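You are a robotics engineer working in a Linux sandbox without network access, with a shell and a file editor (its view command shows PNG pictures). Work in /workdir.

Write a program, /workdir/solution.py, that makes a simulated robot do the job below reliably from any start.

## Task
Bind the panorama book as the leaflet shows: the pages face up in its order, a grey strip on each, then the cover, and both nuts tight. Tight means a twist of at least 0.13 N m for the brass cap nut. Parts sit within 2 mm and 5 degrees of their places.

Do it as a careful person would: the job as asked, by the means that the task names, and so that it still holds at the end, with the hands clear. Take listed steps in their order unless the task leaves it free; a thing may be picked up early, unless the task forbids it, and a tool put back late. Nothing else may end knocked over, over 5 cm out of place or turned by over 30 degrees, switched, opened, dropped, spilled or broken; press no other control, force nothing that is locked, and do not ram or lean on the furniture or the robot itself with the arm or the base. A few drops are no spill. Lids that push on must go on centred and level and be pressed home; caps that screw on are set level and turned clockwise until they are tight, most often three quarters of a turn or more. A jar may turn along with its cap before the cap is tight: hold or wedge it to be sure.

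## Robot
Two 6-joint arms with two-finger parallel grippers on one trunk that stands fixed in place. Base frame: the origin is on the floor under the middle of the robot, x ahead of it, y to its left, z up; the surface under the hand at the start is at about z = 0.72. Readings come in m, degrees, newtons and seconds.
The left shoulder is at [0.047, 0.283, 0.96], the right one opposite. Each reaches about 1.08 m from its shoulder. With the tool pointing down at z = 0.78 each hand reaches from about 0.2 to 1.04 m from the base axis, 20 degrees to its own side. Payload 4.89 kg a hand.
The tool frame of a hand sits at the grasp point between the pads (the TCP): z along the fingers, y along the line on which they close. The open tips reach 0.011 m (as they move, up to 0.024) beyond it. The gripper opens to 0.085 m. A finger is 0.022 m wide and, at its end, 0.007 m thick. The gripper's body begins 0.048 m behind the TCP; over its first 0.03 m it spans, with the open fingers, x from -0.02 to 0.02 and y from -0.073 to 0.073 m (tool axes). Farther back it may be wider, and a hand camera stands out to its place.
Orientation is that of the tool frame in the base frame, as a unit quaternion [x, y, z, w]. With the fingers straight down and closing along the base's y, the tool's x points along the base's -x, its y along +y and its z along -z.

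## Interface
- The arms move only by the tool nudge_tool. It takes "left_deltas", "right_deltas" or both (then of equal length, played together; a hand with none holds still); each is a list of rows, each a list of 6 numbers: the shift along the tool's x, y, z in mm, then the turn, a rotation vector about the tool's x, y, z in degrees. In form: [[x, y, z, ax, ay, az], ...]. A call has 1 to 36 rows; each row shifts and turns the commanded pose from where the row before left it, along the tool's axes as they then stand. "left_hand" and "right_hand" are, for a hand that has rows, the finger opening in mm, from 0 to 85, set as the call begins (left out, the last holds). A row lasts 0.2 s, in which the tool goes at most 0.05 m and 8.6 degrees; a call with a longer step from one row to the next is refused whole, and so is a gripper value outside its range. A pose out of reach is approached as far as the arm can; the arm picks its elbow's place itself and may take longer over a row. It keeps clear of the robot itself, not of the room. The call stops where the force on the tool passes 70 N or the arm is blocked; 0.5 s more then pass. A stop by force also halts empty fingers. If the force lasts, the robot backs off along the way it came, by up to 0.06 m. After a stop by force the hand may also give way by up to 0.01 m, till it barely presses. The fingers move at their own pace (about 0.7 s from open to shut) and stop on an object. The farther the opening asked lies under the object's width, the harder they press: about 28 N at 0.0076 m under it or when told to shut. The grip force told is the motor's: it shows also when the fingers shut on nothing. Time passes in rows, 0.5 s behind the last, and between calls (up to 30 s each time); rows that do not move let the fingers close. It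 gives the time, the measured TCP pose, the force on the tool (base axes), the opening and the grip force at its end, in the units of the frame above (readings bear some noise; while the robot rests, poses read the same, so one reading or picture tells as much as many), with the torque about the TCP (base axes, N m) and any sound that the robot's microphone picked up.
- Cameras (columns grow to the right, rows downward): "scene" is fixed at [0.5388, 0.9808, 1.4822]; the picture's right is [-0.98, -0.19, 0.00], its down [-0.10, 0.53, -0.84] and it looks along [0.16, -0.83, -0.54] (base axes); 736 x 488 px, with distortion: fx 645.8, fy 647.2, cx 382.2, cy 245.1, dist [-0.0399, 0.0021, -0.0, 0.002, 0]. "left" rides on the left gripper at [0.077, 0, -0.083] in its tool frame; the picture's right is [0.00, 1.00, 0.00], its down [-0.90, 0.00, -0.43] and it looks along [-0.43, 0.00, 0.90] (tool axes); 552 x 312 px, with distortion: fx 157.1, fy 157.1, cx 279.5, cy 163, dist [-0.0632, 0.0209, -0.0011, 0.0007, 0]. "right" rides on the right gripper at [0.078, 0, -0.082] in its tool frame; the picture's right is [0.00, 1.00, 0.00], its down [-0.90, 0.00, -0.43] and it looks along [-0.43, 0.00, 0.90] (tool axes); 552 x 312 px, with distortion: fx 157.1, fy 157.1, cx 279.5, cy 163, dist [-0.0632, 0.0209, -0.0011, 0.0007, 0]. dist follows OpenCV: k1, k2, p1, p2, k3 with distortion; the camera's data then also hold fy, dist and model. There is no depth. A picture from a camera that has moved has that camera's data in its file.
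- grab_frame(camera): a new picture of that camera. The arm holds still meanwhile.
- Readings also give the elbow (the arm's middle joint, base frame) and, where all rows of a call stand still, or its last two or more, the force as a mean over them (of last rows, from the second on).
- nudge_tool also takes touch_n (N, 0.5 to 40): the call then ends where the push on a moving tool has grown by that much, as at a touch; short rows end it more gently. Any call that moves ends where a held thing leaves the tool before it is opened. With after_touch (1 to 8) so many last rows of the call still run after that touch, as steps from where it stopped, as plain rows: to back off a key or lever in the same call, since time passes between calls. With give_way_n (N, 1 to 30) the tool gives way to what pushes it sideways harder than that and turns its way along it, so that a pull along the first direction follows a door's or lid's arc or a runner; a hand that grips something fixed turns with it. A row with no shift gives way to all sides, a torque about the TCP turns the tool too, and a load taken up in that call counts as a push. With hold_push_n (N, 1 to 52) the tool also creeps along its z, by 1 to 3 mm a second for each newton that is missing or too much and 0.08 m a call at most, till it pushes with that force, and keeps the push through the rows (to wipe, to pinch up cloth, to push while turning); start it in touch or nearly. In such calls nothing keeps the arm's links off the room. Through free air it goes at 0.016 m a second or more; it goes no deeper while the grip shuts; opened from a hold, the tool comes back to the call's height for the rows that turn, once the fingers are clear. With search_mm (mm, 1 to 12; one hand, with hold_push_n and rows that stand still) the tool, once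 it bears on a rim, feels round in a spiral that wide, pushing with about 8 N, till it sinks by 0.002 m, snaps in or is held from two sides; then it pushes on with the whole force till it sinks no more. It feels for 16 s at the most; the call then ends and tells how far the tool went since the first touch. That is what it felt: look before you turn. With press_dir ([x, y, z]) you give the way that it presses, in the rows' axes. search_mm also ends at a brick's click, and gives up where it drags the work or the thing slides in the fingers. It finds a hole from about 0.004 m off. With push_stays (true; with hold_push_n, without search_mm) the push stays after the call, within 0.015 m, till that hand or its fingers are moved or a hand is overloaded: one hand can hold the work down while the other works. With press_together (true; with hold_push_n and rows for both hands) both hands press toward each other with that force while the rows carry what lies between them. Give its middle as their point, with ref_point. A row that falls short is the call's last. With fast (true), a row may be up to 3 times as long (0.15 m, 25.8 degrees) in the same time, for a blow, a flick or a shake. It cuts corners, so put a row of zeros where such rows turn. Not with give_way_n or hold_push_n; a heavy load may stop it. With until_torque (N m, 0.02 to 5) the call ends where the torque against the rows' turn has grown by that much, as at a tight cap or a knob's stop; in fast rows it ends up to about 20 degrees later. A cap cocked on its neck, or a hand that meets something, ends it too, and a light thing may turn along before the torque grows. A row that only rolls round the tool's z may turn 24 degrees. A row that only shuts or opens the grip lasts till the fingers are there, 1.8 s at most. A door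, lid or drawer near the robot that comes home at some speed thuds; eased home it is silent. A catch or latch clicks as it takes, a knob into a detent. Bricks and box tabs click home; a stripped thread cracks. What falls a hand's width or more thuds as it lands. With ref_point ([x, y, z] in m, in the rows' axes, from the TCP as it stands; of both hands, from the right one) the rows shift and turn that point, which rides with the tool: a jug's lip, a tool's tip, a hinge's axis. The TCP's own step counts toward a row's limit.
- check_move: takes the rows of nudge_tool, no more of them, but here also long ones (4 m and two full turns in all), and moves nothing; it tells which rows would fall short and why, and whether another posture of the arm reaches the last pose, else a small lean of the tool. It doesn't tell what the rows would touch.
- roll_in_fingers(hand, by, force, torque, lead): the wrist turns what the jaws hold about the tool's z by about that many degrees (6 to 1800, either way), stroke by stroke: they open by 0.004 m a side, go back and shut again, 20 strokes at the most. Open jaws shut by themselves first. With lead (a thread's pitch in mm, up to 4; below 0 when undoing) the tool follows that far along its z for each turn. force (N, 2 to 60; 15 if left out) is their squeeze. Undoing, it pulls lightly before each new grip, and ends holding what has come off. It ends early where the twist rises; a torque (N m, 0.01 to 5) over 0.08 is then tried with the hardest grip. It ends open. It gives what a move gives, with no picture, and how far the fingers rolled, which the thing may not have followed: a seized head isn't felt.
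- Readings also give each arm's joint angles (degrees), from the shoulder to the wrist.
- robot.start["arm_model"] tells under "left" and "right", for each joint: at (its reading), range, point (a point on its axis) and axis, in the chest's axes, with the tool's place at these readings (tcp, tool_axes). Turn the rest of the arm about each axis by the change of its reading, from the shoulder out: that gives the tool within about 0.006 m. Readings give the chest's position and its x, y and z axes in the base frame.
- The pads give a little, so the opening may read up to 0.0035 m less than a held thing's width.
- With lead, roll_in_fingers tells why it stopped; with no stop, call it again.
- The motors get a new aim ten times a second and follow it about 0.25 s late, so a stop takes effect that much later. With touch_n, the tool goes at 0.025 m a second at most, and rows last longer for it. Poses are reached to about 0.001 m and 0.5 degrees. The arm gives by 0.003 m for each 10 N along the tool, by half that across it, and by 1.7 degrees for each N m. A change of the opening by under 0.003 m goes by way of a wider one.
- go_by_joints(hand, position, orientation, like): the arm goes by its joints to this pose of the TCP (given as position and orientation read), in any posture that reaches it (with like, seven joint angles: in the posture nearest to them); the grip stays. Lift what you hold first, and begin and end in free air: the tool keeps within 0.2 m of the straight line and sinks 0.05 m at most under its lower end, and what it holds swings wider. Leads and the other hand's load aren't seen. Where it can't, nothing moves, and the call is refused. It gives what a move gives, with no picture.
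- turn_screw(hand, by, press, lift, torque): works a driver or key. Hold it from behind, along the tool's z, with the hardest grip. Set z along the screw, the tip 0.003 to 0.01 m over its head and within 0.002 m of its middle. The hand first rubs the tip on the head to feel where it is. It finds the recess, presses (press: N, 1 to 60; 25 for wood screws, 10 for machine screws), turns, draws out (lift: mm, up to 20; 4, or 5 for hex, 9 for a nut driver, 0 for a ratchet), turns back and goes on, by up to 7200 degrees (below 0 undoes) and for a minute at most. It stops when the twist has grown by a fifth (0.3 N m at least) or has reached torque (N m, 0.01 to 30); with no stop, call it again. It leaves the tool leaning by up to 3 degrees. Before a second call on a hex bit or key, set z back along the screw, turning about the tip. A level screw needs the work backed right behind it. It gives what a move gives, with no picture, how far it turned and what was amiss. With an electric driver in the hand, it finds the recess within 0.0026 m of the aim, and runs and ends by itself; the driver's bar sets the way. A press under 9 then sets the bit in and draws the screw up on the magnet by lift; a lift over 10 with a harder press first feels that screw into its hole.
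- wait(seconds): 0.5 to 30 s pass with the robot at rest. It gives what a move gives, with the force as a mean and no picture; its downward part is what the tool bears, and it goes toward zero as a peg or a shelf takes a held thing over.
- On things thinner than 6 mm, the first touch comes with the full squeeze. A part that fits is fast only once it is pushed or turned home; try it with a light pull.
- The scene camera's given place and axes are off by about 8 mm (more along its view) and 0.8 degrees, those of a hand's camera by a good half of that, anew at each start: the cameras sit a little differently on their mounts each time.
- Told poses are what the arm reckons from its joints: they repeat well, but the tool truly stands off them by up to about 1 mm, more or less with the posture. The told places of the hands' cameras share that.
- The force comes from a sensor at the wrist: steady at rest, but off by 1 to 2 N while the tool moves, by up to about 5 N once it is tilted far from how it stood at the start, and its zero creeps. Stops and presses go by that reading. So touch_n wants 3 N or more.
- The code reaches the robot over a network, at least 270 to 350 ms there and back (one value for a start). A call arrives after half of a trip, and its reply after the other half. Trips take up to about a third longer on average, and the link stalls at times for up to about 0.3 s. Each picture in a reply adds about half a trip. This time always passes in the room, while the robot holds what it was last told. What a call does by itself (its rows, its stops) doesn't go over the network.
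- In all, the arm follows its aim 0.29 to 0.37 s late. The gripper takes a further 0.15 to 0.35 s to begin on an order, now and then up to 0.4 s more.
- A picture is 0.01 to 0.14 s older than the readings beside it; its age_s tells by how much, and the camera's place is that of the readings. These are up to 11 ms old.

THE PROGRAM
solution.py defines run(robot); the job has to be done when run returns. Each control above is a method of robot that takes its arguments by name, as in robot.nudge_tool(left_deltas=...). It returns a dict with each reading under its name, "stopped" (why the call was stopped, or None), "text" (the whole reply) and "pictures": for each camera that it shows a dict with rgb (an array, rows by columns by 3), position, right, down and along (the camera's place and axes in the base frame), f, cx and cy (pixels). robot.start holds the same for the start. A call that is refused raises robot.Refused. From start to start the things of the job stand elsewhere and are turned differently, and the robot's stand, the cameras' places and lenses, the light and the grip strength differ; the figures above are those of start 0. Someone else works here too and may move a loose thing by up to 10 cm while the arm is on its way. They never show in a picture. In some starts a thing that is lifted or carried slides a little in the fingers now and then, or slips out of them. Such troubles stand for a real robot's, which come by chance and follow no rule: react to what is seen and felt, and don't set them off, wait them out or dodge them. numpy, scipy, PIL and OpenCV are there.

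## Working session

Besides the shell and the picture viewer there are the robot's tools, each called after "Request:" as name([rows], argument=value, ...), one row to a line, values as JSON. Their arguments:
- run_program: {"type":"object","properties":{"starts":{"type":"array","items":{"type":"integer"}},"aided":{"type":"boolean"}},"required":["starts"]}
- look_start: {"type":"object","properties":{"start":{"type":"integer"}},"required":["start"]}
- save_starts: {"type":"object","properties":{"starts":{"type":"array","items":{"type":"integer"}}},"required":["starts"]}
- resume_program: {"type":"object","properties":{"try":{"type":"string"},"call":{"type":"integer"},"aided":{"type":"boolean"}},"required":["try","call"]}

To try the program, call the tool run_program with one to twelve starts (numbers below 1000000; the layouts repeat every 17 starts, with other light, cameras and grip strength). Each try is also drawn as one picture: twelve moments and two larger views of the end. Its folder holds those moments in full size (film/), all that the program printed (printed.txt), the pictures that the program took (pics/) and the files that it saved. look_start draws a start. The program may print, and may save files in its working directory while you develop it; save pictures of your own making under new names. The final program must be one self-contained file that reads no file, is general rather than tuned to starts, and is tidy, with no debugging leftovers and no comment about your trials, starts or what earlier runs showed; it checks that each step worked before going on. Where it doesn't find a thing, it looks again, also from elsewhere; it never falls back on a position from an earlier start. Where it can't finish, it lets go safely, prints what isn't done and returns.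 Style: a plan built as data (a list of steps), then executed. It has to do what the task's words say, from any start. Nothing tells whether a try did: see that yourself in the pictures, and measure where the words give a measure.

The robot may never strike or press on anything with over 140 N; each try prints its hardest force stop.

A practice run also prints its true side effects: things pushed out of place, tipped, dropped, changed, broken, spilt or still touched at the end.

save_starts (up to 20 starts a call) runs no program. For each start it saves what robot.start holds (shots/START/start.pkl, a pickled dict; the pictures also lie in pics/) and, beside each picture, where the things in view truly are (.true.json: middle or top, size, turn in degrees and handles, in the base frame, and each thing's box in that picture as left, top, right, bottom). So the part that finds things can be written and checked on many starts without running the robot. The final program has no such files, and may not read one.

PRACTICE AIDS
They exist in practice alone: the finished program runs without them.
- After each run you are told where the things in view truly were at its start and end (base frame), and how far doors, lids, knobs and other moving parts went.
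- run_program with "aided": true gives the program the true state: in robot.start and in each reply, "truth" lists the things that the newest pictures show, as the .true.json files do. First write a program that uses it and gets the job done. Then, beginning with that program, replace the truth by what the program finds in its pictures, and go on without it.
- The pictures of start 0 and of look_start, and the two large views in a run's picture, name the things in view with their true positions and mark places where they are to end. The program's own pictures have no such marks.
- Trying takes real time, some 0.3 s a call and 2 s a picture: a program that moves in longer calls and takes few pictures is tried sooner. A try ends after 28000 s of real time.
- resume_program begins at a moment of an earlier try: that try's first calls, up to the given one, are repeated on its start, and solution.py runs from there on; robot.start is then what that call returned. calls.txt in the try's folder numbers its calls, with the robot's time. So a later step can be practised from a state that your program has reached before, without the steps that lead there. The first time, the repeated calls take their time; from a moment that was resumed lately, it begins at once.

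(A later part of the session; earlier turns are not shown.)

View /workdir/v/a.png

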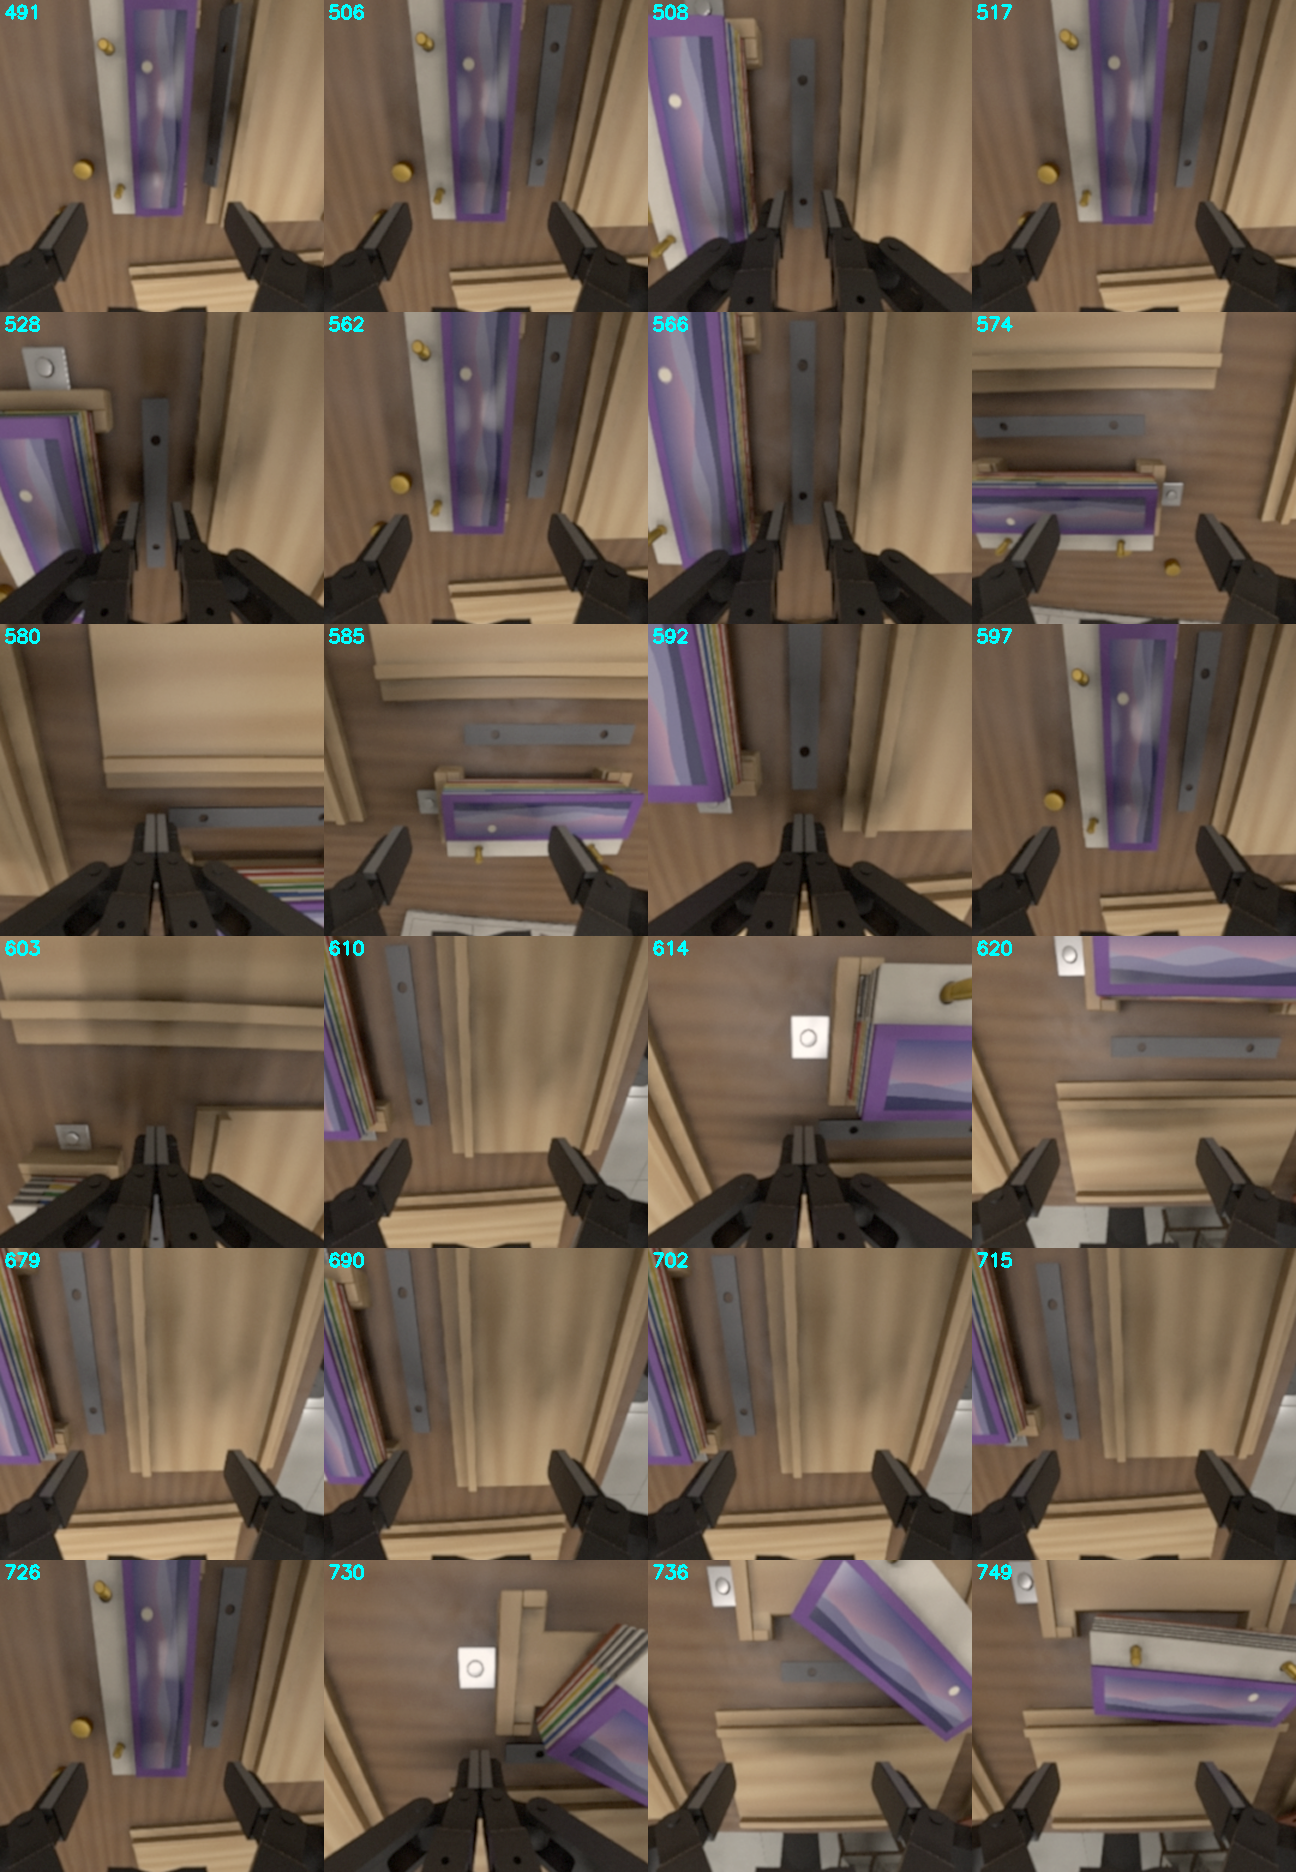

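View /workdir/v/b.png

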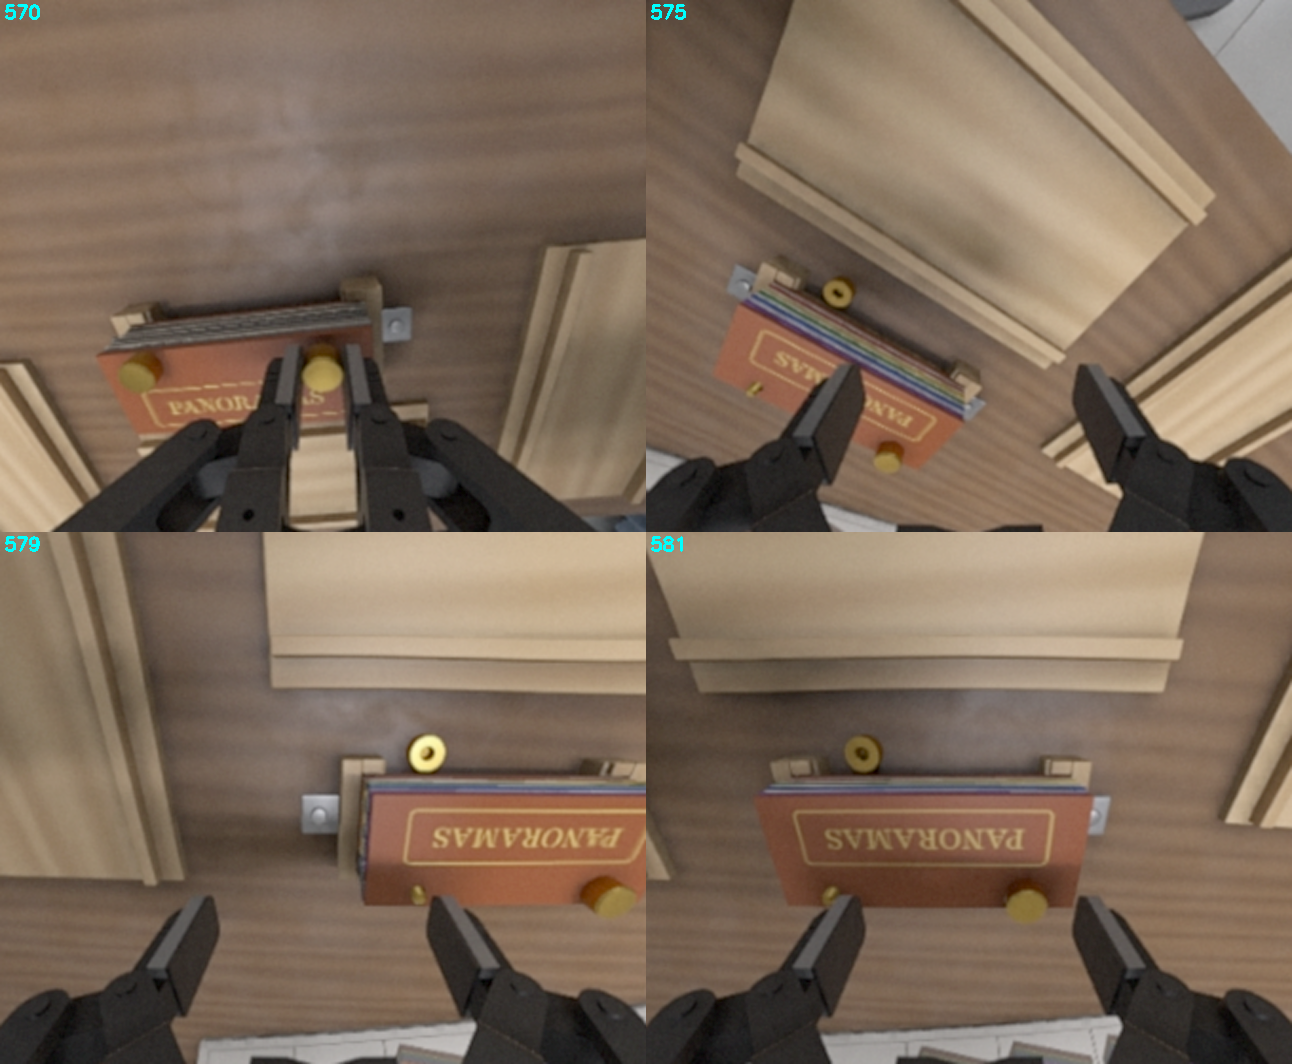

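```bash
cd /workdir; ls; wc -l src/*.py solution.py; cat src/45_grasps.py
```

```text
__pycache__
dev
pics
runs
shots
solution.py
src
start0
v
   125 src/10_base.py
   250 src/20_camera.py
   277 src/30_shapes.py
   392 src/35_scene.py
   155 src/40_arm.py
   213 src/45_grasps.py
   860 src/50_job.py
  2233 solution.py
  4505 total

# ------------------------------------------------------------------------------------ grasps

def gripper_points(opening, closed=None):
    """Points on the gripper's underside in the tool frame, over all the way that its fingers close."""
    closed = opening if closed is None else closed
    tip, half = tip_reach(closed), opening / 2
    finger = np.vstack([lattice(np.linspace(-11, 11, 5), np.linspace(closed / 2, half + 7.2, 4), [tip]),
                        *(lattice((-11, 0, 11), (half, half + 7 + 0.4 * rise), [tip - rise]) for rise in (4, 8, 12, 17)),
                        lattice((-15, 0, 15), (half + 10, half + 20), (tip - 22, tip - 34)),
                        lattice((-20, 20), (12, 42, 73), [-45])])
    return np.vstack([finger, finger * (1, -1, 1), lattice((60, 97), (-20, 0, 20), (-58, -100))])


SHUT_FINGERS = gripper_points(0)
# Balls that cover a hand with its camera and wrist: x, y and z in the tool frame, and the radius.
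HAND = np.array([(0, 0, 10, 15), (0, -25, -25, 22), (0, 25, -25, 22), (0, -45, -60, 28), (0, 45, -60, 28), (78, 0, -83, 32)]
                + [(0, 0, -z, 48) for z in range(110, 300, 45)], float)


def clearances(tools, other):
    """How far a hand in each of these poses stays from a hand in the other pose."""
    balls = np.array([apply(tool, HAND[:, :3]) for tool in tools])
    gaps = np.linalg.norm(balls[:, :, None] - apply(other, HAND[:, :3]), axis=3)
    return (gaps - HAND[:, 3] - HAND[:, 3:]).min((1, 2))


class Relief:
    """How high the things on the table stand, mm by mm."""

    ORIGIN, SIZE = np.array([400, -800]), np.array([900, 1600])

    def __init__(self, things):
        heights = np.full(self.SIZE, TABLE, np.float32)
        for thing in things:
            normal = thing.pose[:3, 2]
            for box in thing.shape.solids:
                points = apply(thing.pose, corners(box)) - (*self.ORIGIN, 0)
                low, high = (np.clip(bound[:2].round().astype(int), 0, self.SIZE) for bound in (points.min(0), points.max(0) + 1))
                if np.all(high > low):
                    outline = cv2.convexHull(((points[:, :2] - low)[:, ::-1] * 16).astype(np.int32))
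                    inside = cv2.fillConvexPoly(np.zeros(high - low, np.uint8), outline, 1, shift=4)
                    cells = lattice(*map(range, low, high)).reshape(*(high - low), 2)
                    top = np.minimum(points[1, 2] - (cells - points[1, :2]) @ normal[:2] / normal[2], points[:, 2].max())
                    window = heights[low[0]:high[0], low[1]:high[1]]
                    window[:] = np.maximum(window, inside * top)
        self.maps = {0: heights}

    def room(self, places, points, margin):
        """For each pose, how far the lowest of the points stays above all that is within the margin."""
        if margin not in self.maps:
            disc = np.linalg.norm(lattice(*[range(-margin, margin + 1)] * 2), axis=1) < margin + 0.5
            self.maps[margin] = cv2.dilate(self.maps[0], disc.reshape(2 * margin + 1, -1).astype(np.uint8))
        places = np.float32(places)
        x, y, z = (places[..., axis, :3] @ np.float32(points).T + places[..., axis, 3:] for axis in range(3))
        rows, columns = (np.clip(c - first + 0.5, 0, size - 1).astype(int) for c, first, size in zip((x, y), self.ORIGIN, self.SIZE))
        return (z - self.maps[margin][rows, columns]).min(-1)


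def crowds(other, thing, margin):
    """Whether the other thing stands within the margin of the ground that a thing lies over."""
    return Relief([other]).room(levelled(thing.pose, TABLE), thing.shape.sole, margin) < -1


@dataclass
class Span:
    """Two opposite edges to take a part by: their y, their heights, and how low the tips should go."""
    sides: tuple
    tops: tuple
    level: float
    cost: float = 0.0


SPANS = {colour: [Span((-Y, Y), (PAGE, HINGE), -1.5), Span((-Y, 10), (PAGE, PAGE), HINGE, 1.0)] for colour in PAGE_ORDER}
SPANS.update(strip=[Span((-8, 8), (STRIP, STRIP), -1.5)], cover=[Span((-Y, Y), (COVER, COVER), -1.5)],
             nut=[Span((-NUT_RADIUS, NUT_RADIUS), (NUT, NUT), 3.0)])
# The gap between a pad and the part on the way down, the margin kept to other things, and the cost.
APPROACHES = ((5.0, 4, 0.0), (3.0, 2, 0.8), (1.5, 1, 2.5), (1.2, 0, 6.0))


@dataclass
class Grasp:
    """A way to take a thing.

    `lands` tells if the tips go down on something, `slack` how far short they may stop, and `hold` is
    the thing's pose in the tool frame.
    """
    thing: Thing
    tool: np.ndarray
    width: float
    opening: float
    lands: bool
    slack: float
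    cost: float
    hold: np.ndarray


def grasps(thing, relief):
    """The ways to take a thing by two opposite edges without touching others. A tumbled nut is taken aslant, so that it can be righted."""
    if thing.kind == "nut":
        spins = [0] if thing.tumble == 90 else range(0, 360, 10)
        grid = lattice([0], spins, (0, -6, 6, -12, 12), range(-40, 41, 8), (0, 180) if thing.tumble else [0])
    else:
        upright = np.degrees(np.arctan2(-thing.pose[2, 1], thing.pose[2, 2]))
        rolls = np.r_[0, -5, 5, -10, 10, np.clip((0.75 * upright, upright), -25, 25)]
        grid = lattice(range(-60, 61, 5), [0], rolls, range(-40, 41, 8), (0, 180))
    offset, spin, roll, pitch, flip = grid.T
    spun = Rotation.from_euler("z", spin, degrees=True)
    axes = (spun * Rotation.from_euler("XYZ", np.c_[roll, pitch, flip], degrees=True)).as_matrix() @ FINGERS_DOWN[:3, :3]
    along = axes[:, :, 2]
    lean = np.degrees(np.arccos(np.clip(-along @ thing.pose[2, :3], -1, 1)))
    corner = np.abs(np.tan(np.radians(pitch))) * (thing.kind != "nut")
    found = []
    for span, (gap, margin, tightness) in itertools.product(SPANS[thing.kind], APPROACHES):
        def point(y, z):
            return spun.apply(np.c_[offset, np.full((len(offset), 2), (y, z))])

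        middle = point(np.mean(span.sides), (np.mean(span.tops) + max(span.level, 0)) / 2)

        def depth(y, z):
            return np.sum((point(y, z) - middle) * along, 1)

        if span.level == HINGE:
            wanted = depth(span.sides[1], HINGE) - 11 * corner - (gap + 7.5) * np.sin(np.radians(np.maximum(-roll, 0)))
        else:
            wanted = np.maximum(*(depth(y, span.level) for y in span.sides)) - 7 * corner
        widths = np.ptp(span.sides) * np.cos(np.radians(roll)) + (min(span.tops) - max(span.level, 0)) * np.abs(np.sin(np.radians(roll)))
        reached, room, tools = wanted.copy(), np.zeros(len(grid)), np.zeros((len(grid), 4, 4))
        for width in np.unique(widths):
            chosen = np.flatnonzero((widths == width) & (lean < 45))
            points = gripper_points(width + 2 * gap, width)
            for _ in range(3):
                reached[chosen] += np.minimum(room[chosen], 0) / np.cos(np.radians(lean[chosen]))
                tools[chosen] = thing.pose @ poses(middle[chosen] + (reached[chosen, None] - tip_reach(width)) * along[chosen], axes[chosen])
                room[chosen] = relief.room(tools[chosen], points, margin)
        bites = np.array([(reached + 7 * corner - depth(y, top)) * -along[:, 2] for y, top in zip(span.sides, span.tops)])
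        bite = bites.min(0) / (2.5 if thing.kind == "nut" else 1)
        costs = (span.cost + tightness + (offset / 32) ** 2 + (pitch / 22) ** 2 + (lean / 40) ** 2 + np.minimum((roll / 7) ** 2, 5 + np.abs(roll) / 8)
                 + 0.8 * np.maximum(3.3 - bite, 0) ** 2 + bool(thing.tumble) * (40 - pitch) / 5)
        for k in np.flatnonzero((lean < 45) & (room > -0.2) & (bite > 1.0) & (bites.max(0) < 32)):
            lands = room[k] < 1 or span.level == HINGE
            found.append(Grasp(thing, tools[k], widths[k], widths[k] + 2 * gap, lands, 2.5 if lands else 4.0, costs[k],
                               inverse(tools[k]) @ thing.pose @ turn("z", spin[k]) @ TUMBLES[thing.tumble]))
    return found


def pinches(thing, relief):
    """The ways to take a part that leans steeply by its two faces, at its upper edge. It lines up with the fingers as they close."""
    steepness = np.degrees(np.arctan2(abs(thing.pose[2, 1]), thing.pose[2, 2]))
    if thing.kind == "nut" or steepness < 24:
        return []
    side, half = np.sign(thing.pose[2, 1]), thing.shape.corners[:, 1].max()
    thickness, depth = SPANS[thing.kind][0].tops[int(side > 0)], min(half + 1, 14)
    grid, found = lattice(range(-50, 51, 10), range(-30, 31, 10), (0, 180)), []
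    offset, pitch, flip = grid.T
    edges = thing.pose @ poses(np.c_[offset, np.full((len(grid), 2), (side * half, thickness / 2))])
    axes = Rotation.from_euler("ZXZ", np.c_[pitch, np.full(len(grid), -90 * side), flip], degrees=True).as_matrix()
    fingers = poses(0 * grid, axes) @ pose((0, 0, tip_reach(thickness) - depth)) @ FINGERS_DOWN
    for lean, (gap, margin, tightness) in itertools.product(range(-20, 51, 10), APPROACHES):
        skew = 90 - steepness - lean
        if not -6 < skew < (70 if thing.kind == "strip" else 32):
            continue
        sway = min(depth * np.tan(np.radians(skew)), 2 * half * np.sin(np.radians(skew)))
        opening = thickness + abs(sway) + gap + 4
        lined_up = edges @ turn("x", side * skew) @ pose((0, 0, (sway + 4 - gap) / 2))
        tools, points, back = lined_up @ fingers, gripper_points(opening, thickness), np.zeros(len(grid))
        for _ in range(3):
            room = relief.room(tools @ poses(-back[:, None] * UP), points, margin)
            back += np.clip(room, -20, 0) / tools[:, 2, 2]
        tools = tools @ poses(-back[:, None] * UP)
        soles = lattice((-8, 0, 8), np.outer((-1, 1), opening / 2 + np.array([1.5, 3.5, 5.5])).ravel(), [tip_reach(thickness)])
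        lands = relief.room(tools, soles, 0) < 1.5
        hover = np.where(lands, 0, np.clip(1.5 - room, 0, 1.5))
        bites = depth - back - hover
        costs = (3 + 3 * tightness + (offset / 32) ** 2 + (pitch / 22) ** 2 + (lean / 30) ** 2 + 8 * (depth / np.maximum(bites, 1) - 1)
                 + (skew / (50 if thing.kind == "strip" else 14)) ** 2)
        for k in np.flatnonzero((room > -0.3) & (bites > 0.3 * depth) & (tools[:, 2, 2] < -0.55)):
            tool = tools[k] @ pose((0, 0, -hover[k]))
            hold = inverse(tool) @ lined_up[k] @ inverse(edges[k]) @ thing.pose
            found.append(Grasp(thing, tool, thickness, opening, lands[k], max(bites[k] - 2, 2.5), costs[k], hold))
    return found


def shut_fingers(yaw, leans):
    """Poses of the shut hand with its lowest point at the origin, for each lean and each quarter turn, and their leans."""
    tools = np.array([tool_pose((0, 0, 0), yaw + quarter, lean[:2]) @ pose((0, 0, -tip_reach(0))) for lean in leans for quarter in range(0, 360, 90)])
    tools[:, 2, 3] -= (tools[:, 2, :3] @ SHUT_FINGERS.T).min(1) + tools[:, 2, 3]
    return tools, np.repeat(np.linalg.norm(leans, axis=1), 4)


def pushes(thing, shift, outward):
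    """How shut fingers can slide a part by a shift: costs, poses, stroke, and whether they rub on its top or shove from behind."""
    half, way = thing.shape.corners[:, :2].max(0), unit(shift)
    local, across, leans = (way @ thing.pose[:3, :3])[:2], np.cross(way, UP), np.radians(range(0, 41, 8))
    axis = np.abs(local).argmax()
    if abs(local[axis]) > (0.99, 0.94)[axis]:
        tools, lean = shut_fingers(heading(thing.pose), [angle * pivot for angle in leans for pivot in (np.cross(outward, UP), way, -way)])
        for gap, aside in lattice((10, 14, 18, 23), (0, -2, 2, -4, 4)):
            spot = apply(thing.pose, -np.sign(local[axis]) * (half[axis] + gap) * np.eye(3)[axis]) + aside * across
            yield gap / 20 + abs(aside) / 4 + lean, shifted(tools, spot), shift + (gap - 8) * way, False
    if abs(thing.pose[2, 0]) < 0.25:
        tools, lean = shut_fingers(heading(thing.pose), np.outer(leans, np.cross(outward, UP)))
        for spot in lattice((0, -20, 20, -40, 40), (0, -4, 4)):
            # A rubbed part lags behind the fingers, so they go farther, as far as they can stay on it.
            lead = min(0.6 * np.linalg.norm(shift), np.min((half + 3 - spot * np.sign(local)) / (np.abs(local) + 1e-6)))
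            yield (5 + abs(spot[0]) / 40 - lead / np.linalg.norm(shift) + slope(thing.pose) / 8 + 5 * lean,
                   shifted(tools, apply(thing.pose, np.r_[spot, thing.shape.top])), shift + lead * way, True)


def finger_zone(kind):
    """Points on the ground beside a part that must be free if it is to be taken by its middle."""
    half = SHAPES[kind].corners[:, 1].max()
    return lattice(range(-15, 16, 5), np.r_[half:half + 16:4, -half:-half - 16:-4], [0])
```

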